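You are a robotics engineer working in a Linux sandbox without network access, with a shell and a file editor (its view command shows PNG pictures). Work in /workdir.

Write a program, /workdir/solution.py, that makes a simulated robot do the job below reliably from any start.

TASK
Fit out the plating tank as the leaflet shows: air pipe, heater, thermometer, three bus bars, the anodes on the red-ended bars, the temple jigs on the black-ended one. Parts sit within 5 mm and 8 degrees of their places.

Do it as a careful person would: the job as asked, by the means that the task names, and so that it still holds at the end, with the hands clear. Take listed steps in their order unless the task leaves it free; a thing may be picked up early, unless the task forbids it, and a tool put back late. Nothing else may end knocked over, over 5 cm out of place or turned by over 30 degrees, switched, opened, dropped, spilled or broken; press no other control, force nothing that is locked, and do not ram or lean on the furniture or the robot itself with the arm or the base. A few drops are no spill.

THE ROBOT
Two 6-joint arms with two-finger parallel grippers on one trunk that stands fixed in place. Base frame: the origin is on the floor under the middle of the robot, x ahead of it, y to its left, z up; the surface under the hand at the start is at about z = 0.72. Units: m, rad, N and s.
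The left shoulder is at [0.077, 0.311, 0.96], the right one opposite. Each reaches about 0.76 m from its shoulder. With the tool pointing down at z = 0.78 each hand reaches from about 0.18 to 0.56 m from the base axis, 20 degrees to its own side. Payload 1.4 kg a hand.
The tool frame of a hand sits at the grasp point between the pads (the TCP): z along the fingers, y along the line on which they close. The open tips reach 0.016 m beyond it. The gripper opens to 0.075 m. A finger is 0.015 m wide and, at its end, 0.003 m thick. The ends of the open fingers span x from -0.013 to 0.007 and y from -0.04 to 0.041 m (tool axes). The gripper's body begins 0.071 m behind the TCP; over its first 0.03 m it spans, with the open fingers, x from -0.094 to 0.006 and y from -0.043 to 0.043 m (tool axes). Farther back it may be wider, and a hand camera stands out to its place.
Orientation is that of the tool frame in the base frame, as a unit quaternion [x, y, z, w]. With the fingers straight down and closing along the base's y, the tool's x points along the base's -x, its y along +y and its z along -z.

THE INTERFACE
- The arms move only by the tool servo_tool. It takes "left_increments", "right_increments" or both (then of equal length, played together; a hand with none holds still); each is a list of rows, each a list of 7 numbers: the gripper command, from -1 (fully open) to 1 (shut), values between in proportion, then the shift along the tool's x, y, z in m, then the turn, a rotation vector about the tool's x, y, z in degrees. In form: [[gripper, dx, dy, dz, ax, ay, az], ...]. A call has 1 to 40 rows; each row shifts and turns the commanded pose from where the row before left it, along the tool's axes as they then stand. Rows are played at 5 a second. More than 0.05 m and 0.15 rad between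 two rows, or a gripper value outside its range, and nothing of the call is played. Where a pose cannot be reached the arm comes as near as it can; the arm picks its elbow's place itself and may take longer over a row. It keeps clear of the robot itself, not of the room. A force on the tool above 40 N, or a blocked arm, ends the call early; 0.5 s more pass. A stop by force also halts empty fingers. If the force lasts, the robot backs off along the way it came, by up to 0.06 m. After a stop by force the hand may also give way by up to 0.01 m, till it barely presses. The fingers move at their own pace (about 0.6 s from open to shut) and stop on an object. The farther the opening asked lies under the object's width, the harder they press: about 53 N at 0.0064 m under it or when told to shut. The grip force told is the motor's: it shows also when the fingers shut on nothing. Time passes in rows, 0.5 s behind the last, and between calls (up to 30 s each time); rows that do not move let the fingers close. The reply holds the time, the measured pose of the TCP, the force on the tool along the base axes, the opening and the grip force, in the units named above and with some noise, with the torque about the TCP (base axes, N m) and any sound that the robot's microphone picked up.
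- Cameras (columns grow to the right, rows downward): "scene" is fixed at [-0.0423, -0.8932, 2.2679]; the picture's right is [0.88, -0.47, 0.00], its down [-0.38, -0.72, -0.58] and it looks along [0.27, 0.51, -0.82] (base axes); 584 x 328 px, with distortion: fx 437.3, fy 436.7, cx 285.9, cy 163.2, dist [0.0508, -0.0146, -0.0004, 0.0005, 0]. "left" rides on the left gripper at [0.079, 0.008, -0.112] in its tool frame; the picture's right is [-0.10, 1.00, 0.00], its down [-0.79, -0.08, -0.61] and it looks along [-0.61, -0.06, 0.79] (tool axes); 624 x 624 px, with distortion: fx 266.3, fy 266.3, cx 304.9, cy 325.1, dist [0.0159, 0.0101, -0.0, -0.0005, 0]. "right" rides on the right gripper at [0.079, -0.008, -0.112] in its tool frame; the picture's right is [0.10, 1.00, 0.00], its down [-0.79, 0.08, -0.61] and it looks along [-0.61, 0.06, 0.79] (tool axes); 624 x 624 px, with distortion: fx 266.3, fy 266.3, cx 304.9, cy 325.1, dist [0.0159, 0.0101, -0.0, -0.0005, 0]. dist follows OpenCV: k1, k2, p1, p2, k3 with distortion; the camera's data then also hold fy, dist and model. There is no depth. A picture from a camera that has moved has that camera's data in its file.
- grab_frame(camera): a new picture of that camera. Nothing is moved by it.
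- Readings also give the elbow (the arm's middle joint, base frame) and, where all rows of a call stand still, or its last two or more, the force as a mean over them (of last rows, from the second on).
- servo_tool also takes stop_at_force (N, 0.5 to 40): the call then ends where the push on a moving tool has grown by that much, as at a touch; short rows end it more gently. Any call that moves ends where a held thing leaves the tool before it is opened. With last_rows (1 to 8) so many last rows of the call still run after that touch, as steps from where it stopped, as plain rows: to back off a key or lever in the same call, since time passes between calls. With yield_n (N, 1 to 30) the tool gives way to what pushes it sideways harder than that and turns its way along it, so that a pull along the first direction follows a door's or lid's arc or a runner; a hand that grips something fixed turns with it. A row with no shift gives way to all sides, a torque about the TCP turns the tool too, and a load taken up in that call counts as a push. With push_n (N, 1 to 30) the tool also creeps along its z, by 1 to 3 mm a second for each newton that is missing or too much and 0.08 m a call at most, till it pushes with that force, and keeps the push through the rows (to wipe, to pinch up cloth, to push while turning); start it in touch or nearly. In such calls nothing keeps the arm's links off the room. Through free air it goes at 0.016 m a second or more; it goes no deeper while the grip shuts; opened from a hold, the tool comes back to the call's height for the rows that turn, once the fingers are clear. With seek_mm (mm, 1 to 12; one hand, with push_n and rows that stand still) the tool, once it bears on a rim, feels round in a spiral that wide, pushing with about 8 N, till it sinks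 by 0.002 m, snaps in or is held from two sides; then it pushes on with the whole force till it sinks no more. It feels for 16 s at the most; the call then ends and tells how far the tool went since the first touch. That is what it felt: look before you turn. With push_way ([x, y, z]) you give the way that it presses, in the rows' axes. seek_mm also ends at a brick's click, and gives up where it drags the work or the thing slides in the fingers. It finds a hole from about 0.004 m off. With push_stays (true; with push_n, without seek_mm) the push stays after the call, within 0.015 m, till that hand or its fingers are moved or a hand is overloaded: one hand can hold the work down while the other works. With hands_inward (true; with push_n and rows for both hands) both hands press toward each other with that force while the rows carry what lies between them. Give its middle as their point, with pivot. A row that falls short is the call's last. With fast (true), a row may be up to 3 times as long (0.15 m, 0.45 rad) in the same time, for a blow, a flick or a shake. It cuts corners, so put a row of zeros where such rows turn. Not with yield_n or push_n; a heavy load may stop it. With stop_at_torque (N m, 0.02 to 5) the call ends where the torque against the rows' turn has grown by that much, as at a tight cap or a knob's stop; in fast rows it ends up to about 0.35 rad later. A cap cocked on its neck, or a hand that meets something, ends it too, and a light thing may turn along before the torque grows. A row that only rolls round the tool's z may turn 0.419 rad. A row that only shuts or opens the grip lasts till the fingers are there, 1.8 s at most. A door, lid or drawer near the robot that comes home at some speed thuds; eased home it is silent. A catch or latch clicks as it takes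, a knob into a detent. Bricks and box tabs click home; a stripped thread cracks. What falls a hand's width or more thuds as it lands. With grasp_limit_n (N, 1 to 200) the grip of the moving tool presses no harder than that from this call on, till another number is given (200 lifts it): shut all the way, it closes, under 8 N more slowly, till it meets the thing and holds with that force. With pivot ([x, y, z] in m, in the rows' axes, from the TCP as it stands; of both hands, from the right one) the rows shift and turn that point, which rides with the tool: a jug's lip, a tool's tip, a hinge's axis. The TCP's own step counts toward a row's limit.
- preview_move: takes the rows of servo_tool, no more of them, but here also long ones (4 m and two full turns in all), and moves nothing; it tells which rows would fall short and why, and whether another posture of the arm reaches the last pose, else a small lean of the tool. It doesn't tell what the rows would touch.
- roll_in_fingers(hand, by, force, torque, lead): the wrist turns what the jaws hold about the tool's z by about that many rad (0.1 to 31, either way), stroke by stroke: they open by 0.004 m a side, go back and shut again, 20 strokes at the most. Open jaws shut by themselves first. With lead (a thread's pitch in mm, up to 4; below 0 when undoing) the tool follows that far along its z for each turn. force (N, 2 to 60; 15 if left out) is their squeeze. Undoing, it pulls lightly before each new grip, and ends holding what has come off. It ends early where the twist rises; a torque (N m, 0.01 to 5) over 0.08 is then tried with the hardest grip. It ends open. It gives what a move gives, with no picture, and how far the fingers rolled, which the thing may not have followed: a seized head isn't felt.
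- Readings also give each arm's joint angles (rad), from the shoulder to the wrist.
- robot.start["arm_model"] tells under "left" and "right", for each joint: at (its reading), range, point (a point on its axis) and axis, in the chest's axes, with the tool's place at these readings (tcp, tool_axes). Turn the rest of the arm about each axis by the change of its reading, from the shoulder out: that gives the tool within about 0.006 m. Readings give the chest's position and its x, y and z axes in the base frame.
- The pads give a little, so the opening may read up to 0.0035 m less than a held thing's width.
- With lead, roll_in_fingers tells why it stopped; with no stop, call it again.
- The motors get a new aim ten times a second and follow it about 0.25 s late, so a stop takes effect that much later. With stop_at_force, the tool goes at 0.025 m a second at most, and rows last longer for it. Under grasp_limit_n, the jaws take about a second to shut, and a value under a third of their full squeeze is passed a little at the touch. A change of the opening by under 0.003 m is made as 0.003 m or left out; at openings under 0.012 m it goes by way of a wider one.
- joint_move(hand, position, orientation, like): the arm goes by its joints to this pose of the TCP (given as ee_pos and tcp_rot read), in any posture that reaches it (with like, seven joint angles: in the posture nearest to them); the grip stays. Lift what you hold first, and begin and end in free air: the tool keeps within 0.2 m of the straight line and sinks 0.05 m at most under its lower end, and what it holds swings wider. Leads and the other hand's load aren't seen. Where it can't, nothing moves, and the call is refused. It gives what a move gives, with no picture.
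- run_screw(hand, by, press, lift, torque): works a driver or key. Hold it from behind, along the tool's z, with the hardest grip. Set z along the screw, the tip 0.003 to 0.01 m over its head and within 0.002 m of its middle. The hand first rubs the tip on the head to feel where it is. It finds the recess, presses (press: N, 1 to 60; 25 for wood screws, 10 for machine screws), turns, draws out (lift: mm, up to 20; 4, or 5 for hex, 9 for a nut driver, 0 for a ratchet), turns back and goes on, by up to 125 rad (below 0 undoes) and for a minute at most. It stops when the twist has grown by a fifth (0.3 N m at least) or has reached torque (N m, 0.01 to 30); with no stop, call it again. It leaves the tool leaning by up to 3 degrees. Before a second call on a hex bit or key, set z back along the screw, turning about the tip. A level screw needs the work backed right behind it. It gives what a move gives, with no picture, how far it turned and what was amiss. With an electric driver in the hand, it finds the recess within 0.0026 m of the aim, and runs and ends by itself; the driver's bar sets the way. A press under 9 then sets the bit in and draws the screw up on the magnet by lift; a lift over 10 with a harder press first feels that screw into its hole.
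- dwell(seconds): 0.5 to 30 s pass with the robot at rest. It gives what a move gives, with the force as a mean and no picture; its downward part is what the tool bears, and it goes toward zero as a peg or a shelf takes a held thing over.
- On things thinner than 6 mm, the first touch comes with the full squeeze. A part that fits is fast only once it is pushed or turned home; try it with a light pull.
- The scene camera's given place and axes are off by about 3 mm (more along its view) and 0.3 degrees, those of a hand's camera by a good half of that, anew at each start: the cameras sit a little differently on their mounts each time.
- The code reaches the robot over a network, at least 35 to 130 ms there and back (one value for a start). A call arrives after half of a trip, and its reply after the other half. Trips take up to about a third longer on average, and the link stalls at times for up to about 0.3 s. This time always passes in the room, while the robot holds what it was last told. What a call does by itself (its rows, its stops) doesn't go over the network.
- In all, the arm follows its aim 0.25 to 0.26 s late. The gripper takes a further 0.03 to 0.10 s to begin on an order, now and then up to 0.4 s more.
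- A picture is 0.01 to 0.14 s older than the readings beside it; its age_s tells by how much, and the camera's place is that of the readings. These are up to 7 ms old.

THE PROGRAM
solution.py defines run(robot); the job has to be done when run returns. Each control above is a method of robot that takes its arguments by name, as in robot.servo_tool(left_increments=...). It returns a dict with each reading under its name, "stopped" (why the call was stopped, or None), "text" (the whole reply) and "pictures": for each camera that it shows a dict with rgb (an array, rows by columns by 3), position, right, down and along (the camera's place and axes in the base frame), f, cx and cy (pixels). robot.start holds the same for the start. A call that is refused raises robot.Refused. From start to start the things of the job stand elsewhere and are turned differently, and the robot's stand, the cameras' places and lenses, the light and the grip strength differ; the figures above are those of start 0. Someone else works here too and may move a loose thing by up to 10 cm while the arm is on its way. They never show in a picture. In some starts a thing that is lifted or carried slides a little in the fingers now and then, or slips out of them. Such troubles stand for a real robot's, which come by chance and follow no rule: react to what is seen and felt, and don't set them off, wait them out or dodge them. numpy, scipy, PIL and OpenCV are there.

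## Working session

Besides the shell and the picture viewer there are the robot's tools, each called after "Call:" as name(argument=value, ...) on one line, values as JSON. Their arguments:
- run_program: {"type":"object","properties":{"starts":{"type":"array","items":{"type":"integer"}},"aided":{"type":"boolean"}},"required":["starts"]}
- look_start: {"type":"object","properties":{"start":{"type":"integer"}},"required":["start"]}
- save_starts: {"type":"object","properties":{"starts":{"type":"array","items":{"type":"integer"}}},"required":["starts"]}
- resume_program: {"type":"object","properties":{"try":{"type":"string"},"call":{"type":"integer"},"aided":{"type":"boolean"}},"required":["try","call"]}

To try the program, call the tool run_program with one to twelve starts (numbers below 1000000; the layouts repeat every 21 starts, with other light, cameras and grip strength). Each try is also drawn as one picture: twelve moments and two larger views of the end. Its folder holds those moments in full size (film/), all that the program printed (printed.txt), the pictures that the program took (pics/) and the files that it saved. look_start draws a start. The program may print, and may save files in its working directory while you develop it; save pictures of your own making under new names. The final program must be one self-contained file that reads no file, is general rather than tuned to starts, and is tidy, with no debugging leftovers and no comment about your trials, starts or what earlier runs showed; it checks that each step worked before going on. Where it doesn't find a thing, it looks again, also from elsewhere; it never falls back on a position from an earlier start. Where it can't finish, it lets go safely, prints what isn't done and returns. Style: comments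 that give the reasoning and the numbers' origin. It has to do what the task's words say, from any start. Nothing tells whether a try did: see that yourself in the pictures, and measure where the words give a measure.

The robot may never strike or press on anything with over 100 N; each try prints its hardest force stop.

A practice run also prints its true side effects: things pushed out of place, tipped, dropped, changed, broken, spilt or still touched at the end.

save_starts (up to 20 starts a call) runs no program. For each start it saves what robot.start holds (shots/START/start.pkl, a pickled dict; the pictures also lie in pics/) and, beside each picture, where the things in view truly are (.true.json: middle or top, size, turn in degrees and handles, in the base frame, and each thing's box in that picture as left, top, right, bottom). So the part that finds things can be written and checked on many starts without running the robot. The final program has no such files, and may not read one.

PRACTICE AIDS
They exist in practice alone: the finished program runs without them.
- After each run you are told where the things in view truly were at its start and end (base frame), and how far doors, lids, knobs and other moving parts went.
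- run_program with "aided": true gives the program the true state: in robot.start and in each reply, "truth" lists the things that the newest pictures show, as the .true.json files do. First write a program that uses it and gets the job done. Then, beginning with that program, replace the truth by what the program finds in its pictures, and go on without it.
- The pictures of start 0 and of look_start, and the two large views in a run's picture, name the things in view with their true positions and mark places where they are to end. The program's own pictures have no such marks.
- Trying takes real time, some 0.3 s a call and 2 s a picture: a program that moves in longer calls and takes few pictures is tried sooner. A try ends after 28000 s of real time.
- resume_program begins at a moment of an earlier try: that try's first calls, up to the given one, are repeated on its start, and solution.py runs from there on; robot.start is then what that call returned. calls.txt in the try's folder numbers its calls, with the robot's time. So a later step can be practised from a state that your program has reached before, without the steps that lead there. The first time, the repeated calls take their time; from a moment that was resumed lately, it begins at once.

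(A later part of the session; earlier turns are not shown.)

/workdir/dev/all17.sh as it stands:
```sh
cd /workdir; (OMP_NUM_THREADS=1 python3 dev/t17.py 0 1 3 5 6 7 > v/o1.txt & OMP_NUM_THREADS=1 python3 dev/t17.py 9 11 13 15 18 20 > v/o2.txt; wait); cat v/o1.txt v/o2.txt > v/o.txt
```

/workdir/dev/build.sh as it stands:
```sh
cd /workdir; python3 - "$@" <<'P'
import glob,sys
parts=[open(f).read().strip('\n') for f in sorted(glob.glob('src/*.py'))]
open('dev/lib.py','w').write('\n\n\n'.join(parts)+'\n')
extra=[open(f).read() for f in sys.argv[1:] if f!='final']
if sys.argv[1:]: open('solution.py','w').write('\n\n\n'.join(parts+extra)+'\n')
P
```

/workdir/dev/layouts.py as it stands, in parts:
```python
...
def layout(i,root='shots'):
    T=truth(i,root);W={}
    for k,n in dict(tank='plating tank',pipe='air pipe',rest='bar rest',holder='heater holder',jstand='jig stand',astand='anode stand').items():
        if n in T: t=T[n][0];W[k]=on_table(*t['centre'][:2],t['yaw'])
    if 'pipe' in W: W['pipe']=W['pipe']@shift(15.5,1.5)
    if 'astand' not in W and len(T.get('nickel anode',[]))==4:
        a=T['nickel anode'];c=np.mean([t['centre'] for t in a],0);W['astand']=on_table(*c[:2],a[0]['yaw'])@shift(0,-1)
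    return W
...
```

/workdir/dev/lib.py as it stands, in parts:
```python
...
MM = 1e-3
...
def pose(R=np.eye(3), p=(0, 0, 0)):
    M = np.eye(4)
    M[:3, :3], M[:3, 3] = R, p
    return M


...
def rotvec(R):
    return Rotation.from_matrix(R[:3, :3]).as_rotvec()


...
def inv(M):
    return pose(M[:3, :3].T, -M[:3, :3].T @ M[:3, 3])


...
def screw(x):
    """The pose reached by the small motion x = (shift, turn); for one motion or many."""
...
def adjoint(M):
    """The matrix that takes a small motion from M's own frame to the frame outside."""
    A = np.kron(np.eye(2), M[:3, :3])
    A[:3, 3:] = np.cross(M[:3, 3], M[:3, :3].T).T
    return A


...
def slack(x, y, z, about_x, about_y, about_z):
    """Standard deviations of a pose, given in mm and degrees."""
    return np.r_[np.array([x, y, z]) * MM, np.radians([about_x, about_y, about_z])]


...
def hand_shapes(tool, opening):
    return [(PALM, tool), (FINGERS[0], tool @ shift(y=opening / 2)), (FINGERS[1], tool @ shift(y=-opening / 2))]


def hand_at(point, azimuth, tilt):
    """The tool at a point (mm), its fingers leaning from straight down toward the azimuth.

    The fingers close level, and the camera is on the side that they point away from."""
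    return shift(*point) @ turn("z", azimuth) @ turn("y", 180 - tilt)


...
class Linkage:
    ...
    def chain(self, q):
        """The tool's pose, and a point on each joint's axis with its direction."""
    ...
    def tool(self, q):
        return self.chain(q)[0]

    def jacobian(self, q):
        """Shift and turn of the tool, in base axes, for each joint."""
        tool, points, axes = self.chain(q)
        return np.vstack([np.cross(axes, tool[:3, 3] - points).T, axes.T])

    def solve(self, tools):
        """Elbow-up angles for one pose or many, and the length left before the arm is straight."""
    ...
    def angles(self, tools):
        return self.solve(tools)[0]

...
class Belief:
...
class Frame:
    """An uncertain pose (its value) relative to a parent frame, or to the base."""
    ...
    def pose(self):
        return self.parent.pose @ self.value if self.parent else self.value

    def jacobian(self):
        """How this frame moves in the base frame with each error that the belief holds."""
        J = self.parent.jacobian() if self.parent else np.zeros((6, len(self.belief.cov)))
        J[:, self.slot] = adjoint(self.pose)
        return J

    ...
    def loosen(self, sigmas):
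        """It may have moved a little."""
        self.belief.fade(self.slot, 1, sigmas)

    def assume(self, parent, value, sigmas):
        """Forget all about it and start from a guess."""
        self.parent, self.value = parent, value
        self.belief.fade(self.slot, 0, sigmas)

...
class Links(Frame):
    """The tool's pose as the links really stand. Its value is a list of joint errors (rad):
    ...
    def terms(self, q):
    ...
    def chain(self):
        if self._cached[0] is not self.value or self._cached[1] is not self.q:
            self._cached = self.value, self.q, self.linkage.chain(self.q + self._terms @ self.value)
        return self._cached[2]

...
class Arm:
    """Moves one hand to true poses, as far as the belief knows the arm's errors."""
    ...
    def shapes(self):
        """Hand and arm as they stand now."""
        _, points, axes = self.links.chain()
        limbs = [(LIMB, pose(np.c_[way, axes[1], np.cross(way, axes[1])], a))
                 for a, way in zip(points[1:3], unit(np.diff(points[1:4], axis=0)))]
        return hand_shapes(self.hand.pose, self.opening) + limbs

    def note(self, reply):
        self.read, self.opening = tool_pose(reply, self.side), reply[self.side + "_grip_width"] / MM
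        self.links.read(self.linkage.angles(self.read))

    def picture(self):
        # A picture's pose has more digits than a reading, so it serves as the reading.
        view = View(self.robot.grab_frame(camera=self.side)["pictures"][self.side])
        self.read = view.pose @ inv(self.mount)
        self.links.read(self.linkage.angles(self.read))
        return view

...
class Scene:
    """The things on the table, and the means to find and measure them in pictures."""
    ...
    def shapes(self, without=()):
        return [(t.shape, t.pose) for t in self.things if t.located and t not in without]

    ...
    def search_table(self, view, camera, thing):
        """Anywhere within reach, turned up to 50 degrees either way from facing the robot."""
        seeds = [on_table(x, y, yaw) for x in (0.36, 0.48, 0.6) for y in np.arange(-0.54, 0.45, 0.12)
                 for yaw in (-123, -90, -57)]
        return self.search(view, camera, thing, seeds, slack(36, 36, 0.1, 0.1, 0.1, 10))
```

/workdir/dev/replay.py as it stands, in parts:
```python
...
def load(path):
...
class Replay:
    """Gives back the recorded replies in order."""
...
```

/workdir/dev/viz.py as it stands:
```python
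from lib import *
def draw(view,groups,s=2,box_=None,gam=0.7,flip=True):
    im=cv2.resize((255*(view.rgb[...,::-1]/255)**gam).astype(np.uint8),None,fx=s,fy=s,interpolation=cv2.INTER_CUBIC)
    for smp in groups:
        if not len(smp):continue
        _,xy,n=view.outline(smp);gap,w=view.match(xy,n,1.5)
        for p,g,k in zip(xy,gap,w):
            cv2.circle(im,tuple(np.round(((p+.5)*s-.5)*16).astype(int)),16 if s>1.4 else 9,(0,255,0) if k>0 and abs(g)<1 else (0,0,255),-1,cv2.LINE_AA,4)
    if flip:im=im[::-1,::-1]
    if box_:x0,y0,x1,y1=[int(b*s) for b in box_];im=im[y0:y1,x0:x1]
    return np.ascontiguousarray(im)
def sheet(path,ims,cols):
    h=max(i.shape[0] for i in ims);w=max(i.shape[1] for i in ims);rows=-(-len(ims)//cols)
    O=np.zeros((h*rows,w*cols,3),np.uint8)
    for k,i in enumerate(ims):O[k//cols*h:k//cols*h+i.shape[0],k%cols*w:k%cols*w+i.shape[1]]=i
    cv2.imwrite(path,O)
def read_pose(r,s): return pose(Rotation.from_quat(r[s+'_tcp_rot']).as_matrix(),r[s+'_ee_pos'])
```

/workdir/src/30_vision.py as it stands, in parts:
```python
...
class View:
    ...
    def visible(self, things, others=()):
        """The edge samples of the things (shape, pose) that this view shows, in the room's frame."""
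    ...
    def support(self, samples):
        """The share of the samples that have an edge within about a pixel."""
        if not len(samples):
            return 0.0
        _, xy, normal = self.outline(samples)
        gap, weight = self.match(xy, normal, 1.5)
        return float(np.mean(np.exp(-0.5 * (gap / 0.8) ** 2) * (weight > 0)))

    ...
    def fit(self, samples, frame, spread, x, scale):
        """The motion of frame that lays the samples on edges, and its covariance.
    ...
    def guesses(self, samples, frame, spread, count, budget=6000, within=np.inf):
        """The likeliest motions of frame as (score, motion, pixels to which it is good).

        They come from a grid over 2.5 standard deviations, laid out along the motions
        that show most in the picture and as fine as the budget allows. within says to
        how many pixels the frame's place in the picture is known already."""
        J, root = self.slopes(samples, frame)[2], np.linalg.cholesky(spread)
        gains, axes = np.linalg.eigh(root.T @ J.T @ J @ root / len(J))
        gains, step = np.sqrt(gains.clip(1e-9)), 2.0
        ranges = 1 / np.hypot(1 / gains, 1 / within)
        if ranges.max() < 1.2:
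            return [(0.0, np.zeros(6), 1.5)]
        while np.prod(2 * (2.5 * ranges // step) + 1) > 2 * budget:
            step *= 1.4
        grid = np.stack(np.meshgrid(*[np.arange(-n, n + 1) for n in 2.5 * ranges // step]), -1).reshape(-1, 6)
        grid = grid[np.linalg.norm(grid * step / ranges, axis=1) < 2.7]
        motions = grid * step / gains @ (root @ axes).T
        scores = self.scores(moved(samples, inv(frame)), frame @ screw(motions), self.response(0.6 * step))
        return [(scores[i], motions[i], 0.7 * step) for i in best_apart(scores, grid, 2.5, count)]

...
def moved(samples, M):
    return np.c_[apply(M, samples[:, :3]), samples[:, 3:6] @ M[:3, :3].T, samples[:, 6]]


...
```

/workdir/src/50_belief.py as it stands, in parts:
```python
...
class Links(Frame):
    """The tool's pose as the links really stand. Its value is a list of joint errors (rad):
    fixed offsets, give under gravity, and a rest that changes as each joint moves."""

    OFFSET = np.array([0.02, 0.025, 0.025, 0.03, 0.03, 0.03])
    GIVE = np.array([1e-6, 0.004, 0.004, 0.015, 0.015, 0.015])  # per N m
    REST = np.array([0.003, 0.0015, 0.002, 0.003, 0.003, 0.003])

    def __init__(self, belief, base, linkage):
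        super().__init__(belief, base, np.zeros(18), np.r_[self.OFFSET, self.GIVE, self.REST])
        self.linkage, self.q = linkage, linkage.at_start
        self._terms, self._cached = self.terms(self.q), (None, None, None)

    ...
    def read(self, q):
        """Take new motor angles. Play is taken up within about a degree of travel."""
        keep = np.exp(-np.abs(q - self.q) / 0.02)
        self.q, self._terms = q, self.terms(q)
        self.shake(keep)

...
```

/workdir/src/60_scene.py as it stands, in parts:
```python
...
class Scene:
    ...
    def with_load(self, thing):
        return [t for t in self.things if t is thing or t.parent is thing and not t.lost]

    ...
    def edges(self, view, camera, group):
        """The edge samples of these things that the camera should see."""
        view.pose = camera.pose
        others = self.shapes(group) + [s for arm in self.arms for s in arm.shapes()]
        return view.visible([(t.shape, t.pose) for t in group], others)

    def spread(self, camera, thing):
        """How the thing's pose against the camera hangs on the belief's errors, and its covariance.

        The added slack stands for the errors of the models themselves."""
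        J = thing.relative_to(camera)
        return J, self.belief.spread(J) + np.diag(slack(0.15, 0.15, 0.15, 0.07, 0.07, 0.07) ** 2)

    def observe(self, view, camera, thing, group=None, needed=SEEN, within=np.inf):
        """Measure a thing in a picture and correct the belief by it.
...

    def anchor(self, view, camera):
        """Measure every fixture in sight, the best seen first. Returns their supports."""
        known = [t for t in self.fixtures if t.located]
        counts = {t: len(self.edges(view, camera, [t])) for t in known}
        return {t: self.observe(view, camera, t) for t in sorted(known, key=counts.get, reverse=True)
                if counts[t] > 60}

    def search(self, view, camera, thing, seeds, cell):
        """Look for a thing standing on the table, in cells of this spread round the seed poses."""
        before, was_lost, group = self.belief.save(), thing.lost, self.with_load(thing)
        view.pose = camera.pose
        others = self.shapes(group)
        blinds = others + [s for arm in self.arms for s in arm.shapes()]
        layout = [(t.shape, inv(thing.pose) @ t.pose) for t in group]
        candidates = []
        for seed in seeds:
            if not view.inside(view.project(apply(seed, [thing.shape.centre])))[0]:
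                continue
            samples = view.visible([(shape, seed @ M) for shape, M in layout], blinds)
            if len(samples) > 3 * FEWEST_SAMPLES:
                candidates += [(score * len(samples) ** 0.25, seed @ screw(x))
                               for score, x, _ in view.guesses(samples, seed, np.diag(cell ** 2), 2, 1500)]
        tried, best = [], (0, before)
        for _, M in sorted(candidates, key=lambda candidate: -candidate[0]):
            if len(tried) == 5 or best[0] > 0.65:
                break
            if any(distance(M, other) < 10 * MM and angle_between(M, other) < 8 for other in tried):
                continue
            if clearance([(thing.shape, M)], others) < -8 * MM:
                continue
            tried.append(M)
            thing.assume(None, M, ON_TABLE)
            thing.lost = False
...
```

```bash
cd /workdir && OMP_NUM_THREADS=1 python3 dev/t17.py 1 | tail -9; cp v/a.png v/b.png;  OMP_NUM_THREADS=1 python3 dev/t17.py 18 | tail -9; python3 -c "
import cv2,numpy as np;a=cv2.imread('v/a.png');b=cv2.imread('v/b.png');cv2.imwrite('v/a.png',np.vstack([b[624+200:],a[200:624]]))"
```

```text
   final tank            -1.6 -16.9  -0.2|  0.0  -0.0   0.1
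   final bar rest         2.9 -17.3   0.1| -0.0  -0.0  -0.7
   final anode stand      3.6 -15.4  -0.1| -0.0   0.0  -0.0
   final heater holder   -4.8 -15.1   0.3|  0.0  -0.0  -0.8
   final air pipe       LOST
    left [-2.8 -4.7 -5.3 48.5  5.9 42.8  0.   1.2  2.1  4.1 14.3 -0.   0.3 -0.
 -0.3 -0.5 -3.  -0.1]
    right [-11.4  32.2  41.9  12.5  21.8 -27.5   0.   -4.9   1.7   4.4  -4.8  -0.
   0.6  -1.7  -3.1  -1.6   2.5  -0.8]
   final bar rest        25.4  -5.1   0.1|  0.0   0.0  -0.3
   final anode stand      3.5  -0.6  -0.0| -0.1  -0.0  -0.6
   final jig stand        4.4  -6.7  -0.2| -0.0  -0.0  -0.4
   final heater holder   -1.0  -3.7   0.1| -0.0   0.0  -0.7
   final air pipe         1.4  -7.5   0.1| -0.0  -0.1  -0.2
    left [ -1.5  12.  -19.2  -5.2  -3.1  74.3   0.    0.3   2.4   3.3  10.7   0.
   1.9  -0.1  -0.6  -0.5  -4.6   0.3]
    right [ -4.1   0.   -0.6   3.6 -32.8  14.2   0.    0.    1.6   5.1   8.4  -0.
  -1.3  -0.1  -0.1  -0.6   2.3   1.8]
```

View /workdir/v/a.png

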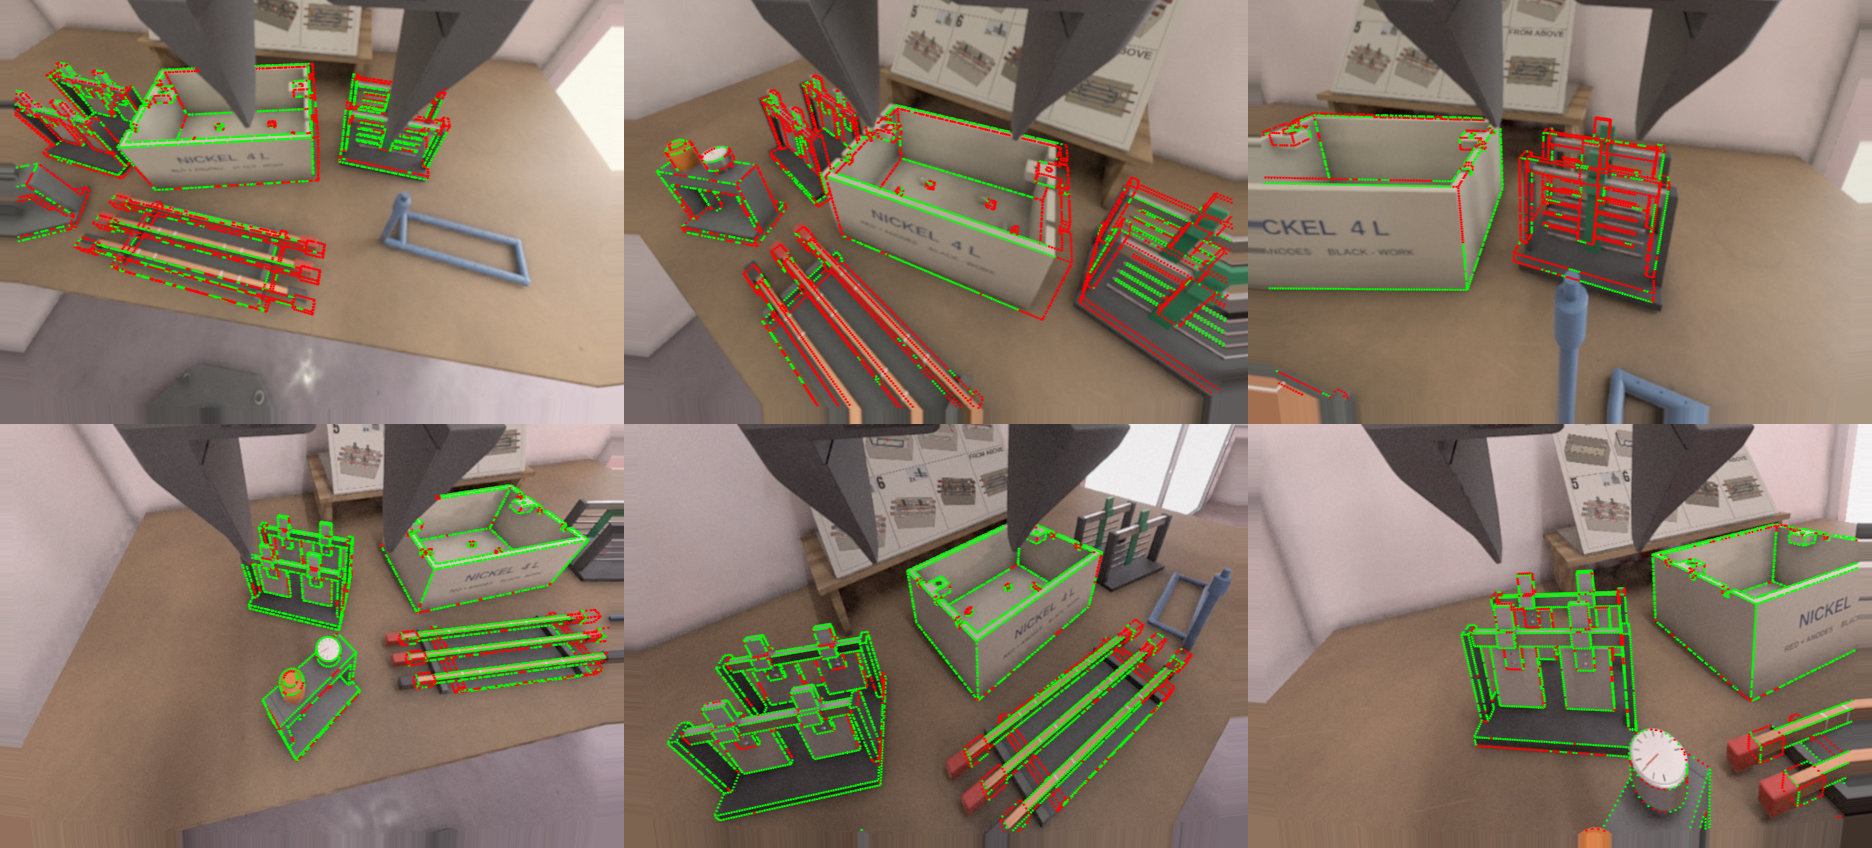

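```bash
cd /workdir && python3 - <<'E'
p='src/30_vision.py';s=open(p).read()
s=s.replace('''        gains, axes = np.linalg.eigh(root.T @ J.T @ J @ root / len(J))
        gains, step = np.sqrt(gains.clip(1e-9)), 2.0
''','''        axes = root @ np.linalg.eigh(root.T @ J.T @ J @ root)[1]
        # A motion may show in a few edges alone, such as the ends of a bar: go by those.
        gains, step = 0.6 * np.percentile(np.abs(J @ axes), 96, axis=0) + 1e-9, 2.0
''').replace("motions = grid * step / gains @ (root @ axes).T","motions = grid * step / gains @ axes.T")
open(p,'w').write(s)
p='src/60_scene.py';s=open(p).read()
old=s[s.index('    def anchor('):s.index('    def search(')]
new='''    def anchor(self, view, camera):
        """Measure every fixture in sight, the best seen first. Returns their supports."""
        counts = {t: len(self.edges(view, camera, [t])) for t in self.fixtures if t.located}
        shown = [t for t in sorted(counts, key=counts.get, reverse=True) if counts[t] > 60]
        within = np.inf
        if shown and np.trace(self.spread(camera, shown[0])[1][3:, 3:]) > np.radians(1.5) ** 2:
            # The camera's own pose is vague, and one thing alone can mislead: get a first
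            # idea from all of them together, without counting it as knowledge.
            cov = self.belief.cov
            self.observe(view, camera, shown[0], [t for f in shown for t in self.with_load(f)])
            self.belief.cov, within = cov, 3
        return {t: self.observe(view, camera, t, within=within) for t in shown}

'''
s=s.replace(old,new).replace("len(tried) == 5 or best[0] > 0.65","len(tried) == 5 or best[0] > 0.75")
open(p,'w').write(s)
p='src/50_belief.py';s=open(p).read()
s=s.replace("OFFSET = np.array([0.02, 0.025, 0.025, 0.03, 0.03, 0.03])","OFFSET = np.array([0.01, 0.012, 0.02, 0.035, 0.03, 0.045])")
open(p,'w').write(s)
E
bash dev/build.sh; bash dev/all17.sh; grep -E "search|^[0-9]+ 0 " v/o.txt | cut -c1-34 | sed 's/   search//;s/left view.*//;s/[a-z]//g' | tr -s ' ' | tr '\n' ' ' | fold -w 200; echo; grep -E "0\.[0-5][0-9]?[,}]|None" v/o.txt | head -30; grep -A1 -E "^    (left|right)" v/o.txt | tr -d '\n' | sed 's/\]/\n/g' | tr -s ' -' | cut -c1-90; grep "final tank" v/o.txt
```

```text
0 0   0.81 0.7  0.76 0.7  0.78 0.4  0.76 0.6  0.68 1.2  0.88 0.3 1 0   0.70 1.0  0.74 1.0  0.73 0.6  0.70 1.0  0.73 1.3  0.60 0.6 3 0   0.78 0.6  0.72 1.0  0.72 0.6  0.75 0.8  0.79 0.8  0.88 0.4 5 0  
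 0.82 0.6  0.77 0.7  0.80 0.4  0.61 0.9  0.79 0.8  0.77 0.4 6 0   0.78 0.7  0.78 0.7  0.80 0.4  0.68 0.9  0.73 1.3  0.90 0.4 7 0   0.72 1.0  0.76 0.7  0.77 0.4  0.78 0.7  0.77 0.9  0.86 0.4 9 0   0.81
 0.7  0.79 0.7  0.79 0.4  0.73 1.0  0.79 0.8  0.79 0.3 11 0   0.73 0.9  0.76 0.7  0.73 0.6  0.60 1.1  0.70 1.2  0.89 0.3 13 0   0.73 1.0  0.70 1.1  0.74 0.6  0.68 0.9  0.82 0.8  0.70 0.5 15 0   0.74 0
.9  0.72 1.1  0.81 0.3  0.79 0.6  0.78 0.8  0.82 0.4 18 0   0.77 0.6  0.74 1.1  0.77 0.4  0.80 0.7  0.78 0.9  0.88 0.4 20 0   0.82 0.6  0.76 0.7  0.76 0.4  0.85 0.7  0.74 1.3  0.90 0.4 
1 3 left view 0.0 anchor 0.1 {'tank': 0.74, 'bar rest': 0.58, 'anode stand': 0.65}
1 5 right view 0.0 anchor 0.5 {'tank': 0.67, 'anode stand': 0.6, 'bar rest': 0.59, 'heater holder': 0.81}
1 10 right view 0.0 anchor 0.1 {'jig stand': 0.75, 'tank': 0.62, 'bar rest': 0.57, 'anode stand': 0.62, 'heater holder': 0.65}
3 5 right view 0.0 anchor 0.4 {'tank': 0.79, 'anode stand': 0.68, 'bar rest': 0.31, 'heater holder': 0.75}
3 6 right view 0.0 anchor 0.1 {'tank': 0.77, 'jig stand': 0.74, 'anode stand': 0.63, 'heater holder': 0.71, 'bar rest': 0.16}
5 5 right view 0.0 anchor 0.5 {'tank': 0.8, 'anode stand': 0.83, 'heater holder': 0.66, 'bar rest': 0.43}
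5 6 right view 0.0 anchor 0.2 {'tank': 0.85, 'jig stand': 0.85, 'anode stand': 0.77, 'heater holder': 0.77, 'bar rest': 0.05}
6 3 left view 0.0 anchor 0.1 {'tank': 0.78, 'bar rest': 0.58}
7 3 left view 0.0 anchor 0.1 {'tank': 0.71, 'bar rest': 0.58, 'anode stand': 0.67}
11 3 left view 0.0 anchor 0.1 {'tank': 0.73, 'bar rest': 0.54}
11 4 left view 0.0 anchor 0.1 {'tank': 0.64, 'anode stand': 0.66, 'heater holder': 0.65, 'bar rest': 0.57}
11 10 right view 0.0 anchor 0.0 {'jig stand': 0.75, 'tank': 0.76, 'bar rest': 0.56, 'anode stand': 0.73}
13 1 left view 0.0 anchor 0.1 {'tank': 0.79, 'anode stand': 0.74, 'bar rest': 0.53}
13 3 left view 0.0 anchor 0.1 {'tank': 0.78, 'bar rest': 0.57}
13 4 left view 0.0 anchor 0.1 {'tank': 0.67, 'anode stand': 0.64, 'heater holder': 0.73, 'bar rest': 0.43}
13 5 right view 0.0 anchor 0.4 {'tank': 0.81, 'bar rest': 0.52, 'anode stand': 0.76}
13 10 right view 0.0 anchor 0.1 {'tank': 0.76, 'jig stand': 0.84, 'bar rest': 0.43}
20 10 right view 0.0 anchor 0.0 {'jig stand': 0.49, 'tank': 0.44, 'bar rest': 0.48, 'anode stand': 0.25}
 left [ -8.1 8. -13.9 -33.3 -11.4 26.5 0. 0.9 -0.1 9.4 10.2 0. 1.3 -0. -0.5 -0.4 -2.9 0. 
 right [ -9.2 -1.5 -8.8 12.8 -13. -59.4 0. 0.9 1.6 5.8 15.3 -0. -0.9 0.1 -0.1 -1. 3.1 2.3
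- left [-5.7 -2.1 -4.2 49.1 6.6 43.6 0. 1. 1.7 5.4 13.9 -0. 0.4 -0.1 -0.3 -0.7 -2.3 -0.1
 right [ -9.5 0.9 4.6 71.8 12.2 -22.9 0. -0.2 1.6 4.7 7.4 0. -0.6 0.4 0.4 -0.8 5. 2.1
- left [ 14.5 6.8 -14.5 42.8 -5.2 70.6 0. 0.5 1.2 6.8 9.1 -0. 0.4 -0.2 -0.9 -0.5 -5.1 -0.4
 right [ 6. -3.7 -3.1 -40.8 1.6 18.3 0. 1.1 1.7 0.7 9. 0. -1.6 -0.3 -0.6 -0.6 1.7 1.3
- left [ -0.8 0.7 -11.6 25.1 19.4 -43.6 0. 0.6 0.9 5.4 7.8 0. 0.9 -0.3 -0.9 -1.2 -0.9 -0.8
 right [ -4.3 2.6 -3.7 -2.6 7.4 -39.3 0. 0.8 0.6 2.1 7.4 -0. 0.7 -0.1 -0.4 -1.1 2.9 1.4
- left [ -2.7 0.5 -12.7 4.9 34.5 21.6 0. 0.8 1.2 6. 10.1 0. 0.6 -0.1 -0.7 -0.4 -3.4 -0.1
 right [ -1. 3.6 -4.5 -25. 8.7 -65. 0. 0.8 0.2 9.2 8.8 -0. 0.1 0.1 0.2 -0.6 5. 2.1
- left [ 6.1 4.8 -9.6 1.4 -12.5 2.2 0. 0.6 0.9 8.1 11.8 0. 1.2 -0.2 -0.9 -1. -4.5 0.1
 right [ -7.3 3.1 -10.1 2. 15.9 8. 0. 0.9 0.8 7.5 14. -0. -1.5 -0.2 -0.3 -1. 3.4 2.2
- left [ -3.3 3.5 -13.7 49. -13.6 -7.4 0. 0.9 1.7 5. 14. -0. 1.2 -0.2 -0.7 -0.8 -3.1 -0.2
 right [ -1. 1.8 -2.3 52.6 -28.2 18.7 0. 0.7 1.7 6.8 13. -0. -1.3 -0.4 -0.2 -1.2 3.5 1.8
- left [ -2.3 -4.8 -7.1 15.8 -12.3 38.7 0. 1.3 0.7 10.4 8.7 -0. 0.6 0. -0.4 -0.6 -1.6 -0.5
 right [-14.1 0.7 -3. 46.4 21.6 -21.8 0. 0.9 1.3 3.9 9.7 -0. -1. -0.1 -0.8 -0.7 3.5 2.2
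- left [ -1.2 5.5 -12.7 20.9 6. 42.9 0. 0.7 1.2 11.4 5.6 0. 1.7 -0.3 -1. -1.1 -3.4 -0.1
 right [ -3.7 2.7 -6.4 24.7 19. 129.6 0. 0.8 2.9 4.8 9.4 -0. -1.8 -0.6 -0.8 -1.8 2.4 1.5
- left [ 5.9 3.4 -13.1 43.3 23.2 17.6 0. 0.6 1. 6.5 9.9 -0. 1.2 -0.2 -1. -0.5 -4. -0.9
 right [ 9.6 -0.9 -1.6 -39.5 -3.4 -17.2 0. 0.8 1.1 3.3 10.3 -0. -0.6 0. -0.2 -0.6 2.2 1.7
- left [ -0.3 6.8 -14.4 -5.3 -3.3 74.8 0. 0.6 2. 4. 10.7 0. 2.1 -0. -0.6 -0.7 -4.5 0.3
 right [ -1.3 -0.5 -0.5 3.1 -33.5 14.8 0. -0. 1.9 5.2 10. -0. -1.3 -0.1 -0. -0.6 2.4 1.6
- left [-12.5 4.9 -11.4 -28.5 29.5 18.3 0. 1.2 0.8 6.3 9.8 0. 1.4 0. -0.6 -0.4 -3. 0.5
 right [-14.3 5.7 -10.4 56.2 -0.1 27.6 0. 0.4 1.2 0.8 6.2 -0. -1.4 -0.7 -0.2 0.7 0.7 -1.8
   final tank             7.0   0.7  -0.1|  0.0  -0.0  -0.8
   final tank            -1.7 -21.2  -0.1|  0.0   0.0  -0.1
   final tank            -5.1  -3.4  -0.0|  0.1  -0.0   0.3
   final tank            -1.0  -4.1  -0.0|  0.1  -0.0  -0.5
   final tank            -4.1  -0.3  -0.2| -0.0  -0.0   0.0
   final tank            -0.7  -4.0  -0.1| -0.0  -0.0   0.3
   final tank            -0.5 -16.5  -0.0| -0.0  -0.0  -0.0
   final tank             1.2 -11.9   0.0|  0.0  -0.0  -0.9
   final tank            -3.4 -11.9  -0.1| -0.1  -0.1   0.1
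   final tank            -4.9  -4.0  -0.1| -0.0  -0.0   0.1
   final tank             2.6  -6.5  -0.1| -0.0  -0.0  -0.6
   final tank             0.8  -5.7  -0.1|  0.0  -0.0  -0.4
```

```bash
cd /workdir && cat > dev/t18.py <<'E'
# true camera pose per picture, things pinned by truth
import sys,time;sys.path.insert(0,'dev')
from viz import *;from replay import *;from layouts import layout
def go(i):
    robot=Replay('runs/010_start%d'%i);W=layout(i)
    belief=Belief();arms=[Arm(robot,belief,s) for s in('left','right')];L,R=arms;S=Scene(belief,arms)
    key={S.tank:'tank',S.rest:'rest',S.anode_stand:'astand',S.jig_stand:'jstand',S.holder:'holder',S.pipe:'pipe'}
    for t,k in key.items():
        if k in W: t.assume(None,W[k],slack(.4,.4,.2,.05,.05,.35));t.lost=False
    out=[];views=[];prev={a:a.links.q for a in arms}
    while robot.n<len(robot.calls):
        n,kw,o=robot.calls[robot.n]
        if n=='grab_frame' and kw['camera']!='scene':
            a=L if kw['camera']=='left' else R
            v=a.picture();a.hand.loosen(slack(4,4,4,.6,.6,.6))
            sup=S.anchor(v,a.camera)
            for t in key:
                if t.lost:S.search_table(v,a.camera,t)
            views.append((a,v,a.links.q.copy(),prev[a],a.camera.pose,a.read,min(sup.values())));prev[a]=a.links.q.copy()
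        else:
            robot.n+=1
            if n!='grab_frame':
                for a in arms:a.note(o)
    for a,v,q,q0,C,read,s in views:
        v.pose=C;smp=np.vstack([v.visible([(t.shape,t.pose)],S.shapes([t])+hand_shapes(C@inv(a.mount),75)) for t in S.fixtures if t.located])
        T=C@inv(a.mount)
        x,cov=v.fit(smp,T,np.diag(slack(9,9,9,2,2,2)**2),np.zeros(6),1.5)
        sup=v.support(moved(smp,T@screw(x)@inv(T)))
        out.append(dict(start=i,side=a.side,q=q,q0=q0,true=T@screw(-x),read=read,cov=cov,sup=sup,linkage=a.linkage,mount=a.mount))
        D=inv(read)@out[-1]['true']
        print(i,a.side[0],'%.2f'%sup,np.round(D[:3,3]/MM,1),np.round(np.degrees(rotvec(D)),2),np.round(np.sqrt(np.diag(cov))[:3]/MM,2))
    return out
import pickle
pickle.dump([o for i in sys.argv[2:] for o in go(int(i))],open(sys.argv[1],'wb'))
E
(OMP_NUM_THREADS=1 python3 dev/t18.py v/p1.pkl 0 1 3 5 6 7 > v/o1.txt & OMP_NUM_THREADS=1 python3 dev/t18.py v/p2.pkl 9 11 13 15 18 20 > v/o2.txt; wait); head -33 v/o1.txt; awk '$3<0.62' v/o1.txt v/o2.txt
```

```text
0 l 0.78 [ 2.  -2.4 -3.8] [ 0.98 -2.06  1.35] [0.43 0.36 0.39]
0 l 0.80 [-0.1 -5.7 -4.4] [ 0.27 -1.93  1.41] [0.27 0.29 0.17]
0 l 0.78 [-1.9 -0.8 -7.4] [ 0.47 -2.    1.43] [0.21 0.2  0.23]
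0 l 0.79 [-4.3 -2.3 -1.4] [-1.25 -0.52  3.12] [0.21 0.29 0.32]
0 l 0.70 [ 0.9  5.6 -0.9] [ 0.01 -2.64  1.31] [0.75 0.55 0.98]
0 r 0.74 [ 3.4 -0.4 -2.4] [ 0.51  0.83 -3.65] [0.49 0.41 0.38]
0 r 0.78 [ 3.1 -2.2 -0.1] [ 0.64  1.2  -3.57] [0.25 0.26 0.16]
0 r 0.71 [ 5.1 -0.7 -1. ] [ 0.3   1.2  -3.18] [0.24 0.26 0.21]
0 r 0.74 [ 3.1 -3.4 -0.3] [-0.44  1.54 -3.09] [0.49 0.14 0.28]
0 r 0.84 [ 4.8 -3.6  0.2] [ 0.85  0.91 -3.97] [0.18 0.22 0.18]
0 r 0.75 [ 2.3  0.  -2.3] [-0.07  0.85 -3.29] [0.81 0.61 0.71]
1 l 0.72 [ 0.9  2.6 -0.9] [-1.35  2.93  2.62] [0.48 0.37 0.5 ]
1 l 0.73 [2.7 7.  3.1] [-1.02  3.4   2.6 ] [0.28 0.29 0.2 ]
1 l 0.70 [5.7 2.6 5.1] [-0.74  3.3   2.57] [0.21 0.19 0.2 ]
1 l 0.69 [3.9 1.7 2.9] [1.68 1.48 0.27] [0.27 0.35 0.37]
1 l 0.66 [-0.9 -4.5 -1.8] [1.06 2.8  2.43] [0.82 0.64 1.09]
1 r 0.68 [ 2.3 -2.3  3.3] [-0.52  4.71 -1.48] [0.57 0.5  0.38]
1 r 0.70 [ 5.4 -6.8  5. ] [-0.56  4.86 -1.37] [0.31 0.38 0.2 ]
1 r 0.69 [ 7.8  1.8 11.6] [-1.88  4.98 -0.31] [0.3  0.3  0.25]
1 r 0.73 [ 9.7 -0.4 -0.5] [-3.74  1.76  1.02] [0.4  0.23 0.33]
1 r 0.76 [ 7.6 -9.9 12.2] [ 0.91  4.47 -2.87] [0.09 0.28 0.12]
1 r 0.69 [-3.8  6.6  4.2] [-3.47  3.68 -1.29] [0.94 0.65 0.71]
3 l 0.75 [1.3 0.7 0. ] [-0.65  2.35  3.64] [0.46 0.39 0.47]
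3 l 0.79 [1.4 3.9 3.3] [-0.53  2.8   3.75] [0.27 0.28 0.18]
3 l 0.76 [3.9 2.2 3.7] [-0.35  2.79  3.64] [0.2  0.18 0.23]
3 l 0.75 [-0.9  0.4  3.9] [1.19 0.56 1.85] [0.27 0.33 0.38]
3 l 0.67 [ 0.1 -5.2 -1.7] [1.48 1.68 3.4 ] [0.8  0.55 1.03]
3 r 0.77 [ 1.9  4.  -3.7] [-0.43 -2.53  0.87] [0.45 0.4  0.36]
3 r 0.72 [ 0.7  7.2 -5.4] [ 0.18 -2.28  0.65] [0.26 0.3  0.19]
3 r 0.76 [-0.6  0.2 -7.6] [ 0.1  -2.32  0.75] [0.18 0.23 0.25]
3 r 0.79 [-2.1  5.3 -2.7] [ 1.69 -0.57 -0.45] [0.48 0.14 0.28]
3 r 0.85 [ 0.4  4.1 -7. ] [-0.72 -2.17  1.19] [0.19 0.31 0.21]
3 r 0.74 [ 2.3 -2.9 -1.4] [ 0.48 -2.58  1.01] [0.83 0.51 0.82]
15 l 0.50 [ 3.5  6.6 -2.2] [-0.93  3.37  1.28] [0.38 0.26 0.34]
18 r 0.56 [ 0.3 -9.3 -1. ] [1.27 1.19 0.92] [1.27 1.23 1.11]
```

```bash
cd /workdir && cat > dev/t19.py <<'E'
import sys;sys.path.insert(0,'dev')
from lib import *
import pickle
from scipy.optimize import minimize
np.set_printoptions(linewidth=200,suppress=True,precision=1)
D=[o for f in('v/p1.pkl','v/p2.pkl') for o in pickle.load(open(f,'rb')) if o['sup']>.6]
G={}
for o in D:G.setdefault((o['start'],o['side']),[]).append(o)
def rows(o,x=None):
    L=o['linkage'];b=Belief();ln=Links(b,Frame(b,None,np.eye(4),np.ones(6)),L)
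    q=o['q'];T=ln.terms(q)
    if x is None:x=np.zeros(36)
    dq=x[:6]+T[:,6:12]@x[6:12]+np.sign(q-o['q0'])*x[12:18]
    B=screw(x[18:24]);tool,p,a=L.chain(q+dq);M=B@tool@screw(x[24:30])
    Jq=adjoint(inv(M)@B)@np.c_[np.cross(p,a),a].T
    C=pose(p=L.base)
    J=np.hstack([Jq,Jq@T[:,6:12],Jq*np.sign(q-o['q0']),adjoint(inv(M)),np.eye(6),np.zeros((6,6))])
    E=inv(M)@o['true'];e=np.r_[E[:3,3],rotvec(E)]
    return J,e+J@x,Jq
names=['off']*6+['give']*6+['lash']*6+['base']*6+['tool']*6
sig=np.r_[.01,.012,.02,.035,.03,.045, 1e-6,.002,.002,.004,.004,.004, [.003]*6, [.01]*3,[.003]*3,[.003]*3,[.005]*3,[1e-6]*6]
mu=np.zeros(36);rest=np.r_[.002,.001,.002,.002,.002,.002]
X={k:np.zeros(36) for k in G}
for it in range(150):
    S=np.zeros(36);R=np.zeros(6);n=0;ll=0
    if it%15==0:RR={k:[rows(o,X[k]) for o in g] for k,g in G.items()}
    for k,g in G.items():
        r=RR[k];J=np.vstack([a[0] for a in r]);y=np.concatenate([a[1] for a in r]);Q=block_diag(*[a[2] for a in r])
        A=np.hstack([J,Q]);p=np.r_[sig,np.tile(rest,len(g))]**2
        K=A*p@A.T+block_diag(*[o['cov'] for o in g]);z=np.linalg.solve(K,y-J@mu)
        ll+=-.5*(y-J@mu)@z-.5*np.linalg.slogdet(K)[1]
        x=p*(A.T@z);v=p-p*p*np.einsum('ij,ij->j',A,np.linalg.solve(K,A))
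        X[k]=mu+x[:36];S+=x[:36]**2+v[:36];R+=(x[36:]**2+v[36:]).reshape(-1,6).sum(0);n+=len(g)
    m=np.mean(list(X.values()),0);mu[6:18]=m[6:18]
    sig=np.sqrt(S/len(G));rest=np.sqrt(R/n)
print(ll)
for i in range(0,30,6):print(names[i],'sig',sig[i:i+6]*1e3,'mean',m[i:i+6]*1e3)
print('rest',rest*1e3)
for k in G:print(k[0],k[1][0],X[k][:6]*1e3,X[k][12:18]*1e3,X[k][18:21]*1e3,X[k][24:30]*1e3)
pickle.dump((X,G),open('v/X.pkl','wb'))
E
OMP_NUM_THREADS=1 python3 dev/t19.py
```

```text
4341.190551064802
off sig [ 2.2  4.2  2.5 35.7 17.6 44.1] mean [ 0.   1.6 -0.2 10.9  3.3 11. ]
give sig [0.  0.1 0.1 0.3 1.  4. ] mean [ 0.   1.4  1.5  5.3 11.1 -0. ]
lash sig [0.1 0.3 0.1 0.1 0.1 0.1] mean [ 0.3 -1.3 -0.3 -0.5 -1.1 -0.7]
base sig [20.2  3.   1.8  2.4 16.2  3.7] mean [ 18.4  -0.5  -0.3   0.5 -15.5   0. ]
tool sig [1.8 1.1 1.8 2.2 1.6 3.1] mean [ 0.2  0.3  0.2 -1.5 -0.1 -0. ]
rest [2.  0.8 0.3 1.4 0.5 0.5]
0 l [ -0.1   3.5  -2.7 -43.5 -12.3  22.5] [ 0.3 -1.3 -0.3 -0.5 -1.1 -0.7] [5.2 3.6 1.7] [-0.2 -0.1  1.   0.8  1.4  0.1]
0 r [  0.3  -2.8   0.2  10.2  -9.3 -58.2] [ 0.3 -1.2 -0.3 -0.5 -1.1 -0.7] [15.   2.  -1.1] [ 2.5 -0.5 -1.9 -2.9  1.3 -0.1]
1 l [ 0.4 -1.   0.  47.2  7.7 43.3] [ 0.2 -1.3 -0.3 -0.5 -1.1 -0.7] [23.9 -1.3 -0.9] [ 0.5 -1.2 -0.3 -0.9  1.1  0.6]
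1 r [ -0.3   2.6   2.5  79.2  13.1 -22.5] [ 0.2 -1.7 -0.3 -0.5 -1.1 -0.7] [40.1  3.2 -4.7] [-1.5  0.8  0.1 -2.1 -0.8 -0.4]
3 l [ 1.9  3.7  0.1 37.5 -7.2 66.8] [ 0.3 -1.3 -0.3 -0.5 -1.1 -0.7] [26.6 -0.9 -1. ] [-1.7 -1.   1.6 -1.6 -0.   0.6]
3 r [  0.5   2.   -0.8 -44.9   1.2  17.5] [ 0.3 -1.3 -0.3 -0.5 -1.1 -0.7] [ 7.4 -3.3  0.9] [ 1.7  2.1 -0.3 -2.8 -2.1 -0.6]
5 l [ -0.4  -4.4  -2.8  18.   20.  -46.6] [ 0.3 -1.5 -0.3 -0.5 -1.1 -0.7] [ 7.9 -0.1  1.4] [-1.5 -2.3  1.8 -0.5  1.6  0.5]
5 r [ -0.1   1.5  -1.   -3.1   7.2 -36.7] [ 0.2 -1.2 -0.3 -0.5 -1.1 -0.7] [16.  -1.5 -0.8] [-2.6 -0.4  4.2 -2.5  1.  -0. ]
6 l [-2.1 -1.  -1.3 -3.  33.2 19.4] [ 0.3 -1.4 -0.3 -0.5 -1.1 -0.7] [ 9.8 -0.3  1. ] [ 0.5  0.3 -0.8 -1.1 -2.1  0. ]
6 r [ -0.9   4.5   0.3 -27.3  12.9 -63.8] [ 0.2 -1.2 -0.3 -0.5 -1.1 -0.7] [17.   0.  -0.2] [ 0.9 -0.4 -3.5 -1.3 -1.5 -0.2]
7 l [  1.3   5.6  -0.3  -5.2 -14.7  -2.7] [ 0.3 -1.3 -0.3 -0.5 -1.1 -0.7] [16.6  3.   0.4] [-3.2  1.5  2.5 -1.5  1.1 -0.5]
7 r [-1.6  3.  -1.  -3.9 20.  10.2] [ 0.3 -1.3 -0.3 -0.5 -1.1 -0.7] [16.9 -2.6  0.2] [ 0.9 -0.5 -0.3 -3.5  0.3  0.2]
9 l [  0.2   2.   -0.7  42.  -13.2 -12.8] [ 0.3 -1.3 -0.3 -0.5 -1.1 -0.7] [24.7  0.8  0.2] [ 2.1  0.4  0.4  0.6  1.  -0.2]
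9 r [  1.1   2.    0.5  54.3 -25.   17.1] [ 0.3 -1.4 -0.3 -0.5 -1.1 -0.7] [27.4 -0.8 -1.7] [ 2.7  1.5 -2.  -1.6  0.3 -0.4]
11 l [  1.1  -3.7  -1.3   9.6 -15.2  34.8] [ 0.3 -1.4 -0.3 -0.5 -1.1 -0.7] [12.8  1.3  0.4] [ 2.4  1.  -1.2 -3.4  0.4 -0.1]
11 r [ -1.4   2.3   0.3  47.5  24.1 -21.1] [ 0.3 -1.2 -0.3 -0.5 -1.1 -0.7] [29.3 -1.9 -1.2] [ 0.4  1.   1.4 -1.9  0.2 -0.4]
13 l [-0.1  3.9  0.  14.4  0.5 36.3] [ 0.3 -1.3 -0.3 -0.5 -1.1 -0.7] [22.9  1.3  0.2] [-0.1  1.6  1.1 -1.6 -1.1 -0.3]
13 r [  0.5   4.8   1.5  26.3  22.1 130.5] [ 0.3 -1.3 -0.3 -0.5 -1.1 -0.7] [23.3 -8.6 -0.3] [ 0.4  0.8 -0.9 -1.  -1.7  0.4]
15 l [-0.9  1.9 -0.3 36.1 21.1 15.6] [ 0.3 -1.2 -0.3 -0.5 -1.1 -0.7] [20.2  0.5 -0.3] [-1.7  1.3  1.4 -1.9  0.4 -0.3]
15 r [  0.8   1.8   0.5 -40.6  -4.  -16.4] [ 0.3 -1.2 -0.3 -0.5 -1.1 -0.7] [10.7 -0.3  0.1] [-1.6  1.   1.4 -3.1  0.9 -0.4]
18 l [ 0.7  5.4  1.1 -9.3 -3.6 69.3] [ 0.3 -1.3 -0.3 -0.5 -1.1 -0.7] [22.8 -0.6 -0.3] [ 1.3  0.8 -0.1 -0.7 -1.5  0.1]
18 r [  1.4   0.6   0.2   4.6 -33.5  15.4] [ 0.3 -1.4 -0.3 -0.5 -1.1 -0.7] [15.9  2.1 -0. ] [-0.9 -0.7  0.5 -0.2  0.6  0.3]
20 l [ -1.2   5.8  -0.8 -38.4  28.5  14.6] [ 0.3 -1.3 -0.3 -0.5 -1.1 -0.7] [ 8.  -0.9  1.4] [ 2.1  0.3 -1.6 -0.2 -1.4 -0. ]
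20 r [-0.8 -5.2  0.1 53.2  6.  31.7] [ 0.2 -1.3 -0.3 -0.5 -1.1 -0.7] [21.5 -5.5 -2.1] [ 0.6 -0.5 -0.3 -0.4 -2.8  0.3]
```

```bash
cd /workdir && cat > dev/t20.py <<'E'
import sys;sys.path.insert(0,'dev')
from lib import *
import pickle
np.set_printoptions(linewidth=200,suppress=True,precision=1)
D=[o for f in('v/p1.pkl','v/p2.pkl') for o in pickle.load(open(f,'rb')) if o['sup']>.6]
G={}
for o in D:G.setdefault((o['start'],o['side']),[]).append(o)
mode=sys.argv[1]
def rows(o,x=None):
    L=o['linkage'];b=Belief();ln=Links(b,Frame(b,None,np.eye(4),np.ones(6)),L)
    q=o['q'];T=ln.terms(q)
    dq=x[:6]+T[:,6:12]@x[6:12]+np.sign(q-o['q0'])*x[12:18]
    qr=L.at_start if mode=='start' else L.angles(hand_at((400,L.base[1]*1e3*float(mode),850),0,0))
    Jr=L.jacobian(qr)[:3]*(mode!='9')
    C=pose(p=L.base)
    B=pose(p=-Jr@x[:6])@C@screw(x[18:24])@inv(C);tool,p,a=L.chain(q+dq);M=B@tool@screw(x[24:30])
    Jq=adjoint(inv(M)@B)@np.c_[np.cross(p,a),a].T
    J=np.hstack([Jq-adjoint(inv(M))[:,:3]@Jr,Jq@T[:,6:12],Jq*np.sign(q-o['q0']),adjoint(inv(M)@C),np.eye(6),np.zeros((6,6))])
    E=inv(M)@o['true'];e=np.r_[E[:3,3],rotvec(E)]
    return J,e+J@x,Jq
names=['off']*6+['give']*6+['lash']*6+['base']*6+['tool']*6
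sig=np.r_[.01,.012,.02,.035,.03,.045, 1e-6,.001,.001,.002,.002,.004, [.001]*6, [.005]*3,[.002]*3,[.003]*3,[.005]*3,[1e-6]*6]
mu=np.zeros(36);rest=np.r_[.002,.001,.002,.002,.002,.002]
X={k:np.zeros(36) for k in G}
for it in range(150):
    S=np.zeros(36);R=np.zeros(6);n=0;ll=0;H=0;h=0
    if it%15==0:RR={k:[rows(o,X[k]) for o in g] for k,g in G.items()}
    for k,g in G.items():
        r=RR[k];J=np.vstack([a[0] for a in r]);y=np.concatenate([a[1] for a in r]);Q=block_diag(*[a[2] for a in r])
        A=np.hstack([J,Q]);p=np.r_[sig,np.tile(rest,len(g))]**2
        K=A*p@A.T+block_diag(*[o['cov']*.3 for o in g]);z=np.linalg.solve(K,y-J@mu)
        ll+=-.5*(y-J@mu)@z-.5*np.linalg.slogdet(K)[1]
        H=H+J.T@np.linalg.solve(K,J);h=h+J.T@z
        x=p*(A.T@z);v=p-p*p*np.einsum('ij,ij->j',A,np.linalg.solve(K,A))
        X[k]=mu+x[:36];S+=x[:36]**2+v[:36];R+=(x[36:]**2+v[36:]).reshape(-1,6).sum(0);n+=len(g)
    m=np.mean(list(X.values()),0);I=[7,8,9,10,12,13,14,15,16,17,18,20];mu[I]+=np.linalg.solve(H[np.ix_(I,I)],h[I])
    sig=np.sqrt(S/len(G));rest=np.sqrt(R/n)
print(mode,ll)
for i in range(0,30,6):print(names[i],'sig',sig[i:i+6]*1e3,'mean',m[i:i+6]*1e3)
print('rest',rest*1e3)
if len(sys.argv)>2:
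  for k in G:print(k[0],k[1][0],X[k][:6]*1e3,X[k][18:21]*1e3,X[k][24:30]*1e3)
E
for m in 9 start 1 0.5; do OMP_NUM_THREADS=1 python3 dev/t20.py $m; done
```

```text
9 4333.71652733291
off sig [ 3.6  5.   2.3 35.9 17.8 44.1] mean [ 0.2  1.9 -0.2 10.8  3.1 11.4]
give sig [0.  0.1 0.2 0.4 4.1 4. ] mean [ 0.   1.6  1.3  4.3 10.3 -0. ]
lash sig [0.1 0.3 0.1 0.1 0.1 0.1] mean [ 0.  -1.9 -0.4 -0.6 -1.1 -0.6]
base sig [ 8.1  2.7  2.2  3.1 17.   2. ] mean [  3.1  -0.9   0.9   0.  -16.3   0.1]
tool sig [1.9 1.1 1.8 2.7 1.5 3.1] mean [-0.1  0.3  0.  -2.   0.2 -0. ]
rest [2.  1.3 0.6 1.6 0.8 0.7]
start 4365.440688875211
off sig [ 4.3  5.1  3.9 36.9 17.8 44.3] mean [ 0.2  2.  -0.5 10.8  3.1 11.4]
give sig [0.  0.  0.1 0.3 3.8 4. ] mean [ 0.   1.6  1.4  4.3 10.5 -0. ]
lash sig [0.1 0.3 0.1 0.1 0.1 0.1] mean [ 0.  -1.9 -0.4 -0.5 -1.1 -0.6]
base sig [ 1.6  4.5  1.7  3.1 17.   0.6] mean [  0.8  -1.1   0.9  -0.  -16.4   0. ]
tool sig [1.8 1.1 1.9 2.8 1.6 3. ] mean [-0.1  0.2  0.  -2.1  0.2 -0. ]
rest [2.  1.2 0.6 1.5 0.8 0.6]
1 4413.211075495875
off sig [ 4.4  4.7  4.4 37.4 17.8 43.6] mean [ 0.2  1.9 -0.6 11.6  3.2 11.3]
give sig [0.  0.1 0.2 0.3 3.1 4. ] mean [ 0.   1.6  1.3  4.5 10.8 -0. ]
lash sig [0.1 0.3 0.2 0.1 0.1 0.1] mean [ 0.1 -1.8 -0.3 -0.4 -1.1 -0.6]
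base sig [ 1.   0.7  1.6  3.  16.9  0.3] mean [  0.3   0.1   0.5  -0.1 -16.3   0. ]
tool sig [1.8 1.1 1.9 2.7 1.7 5.6] mean [-0.1  0.3 -0.2 -2.   0.3  0.1]
rest [2.  1.2 0.6 1.5 0.8 0.6]
0.5 4377.967808195122
off sig [ 4.   4.4  4.  37.  17.9 44.3] mean [ 0.4  1.5 -0.7 10.8  3.2 11.5]
give sig [0.  0.1 0.3 0.3 3.4 4. ] mean [ 0.   1.6  1.5  4.3 10.3 -0. ]
lash sig [0.1 0.3 0.1 0.1 0.1 0.1] mean [ 0.1 -1.9 -0.4 -0.5 -1.1 -0.6]
base sig [ 1.2  3.2  1.6  3.  16.9  1.4] mean [  0.7  -0.1   0.9  -0.  -16.3  -0. ]
tool sig [1.8 1.1 1.8 2.7 1.7 3.3] mean [-0.1  0.2  0.  -1.9  0.3 -0. ]
rest [2.  1.3 0.6 1.6 0.8 0.6]
```

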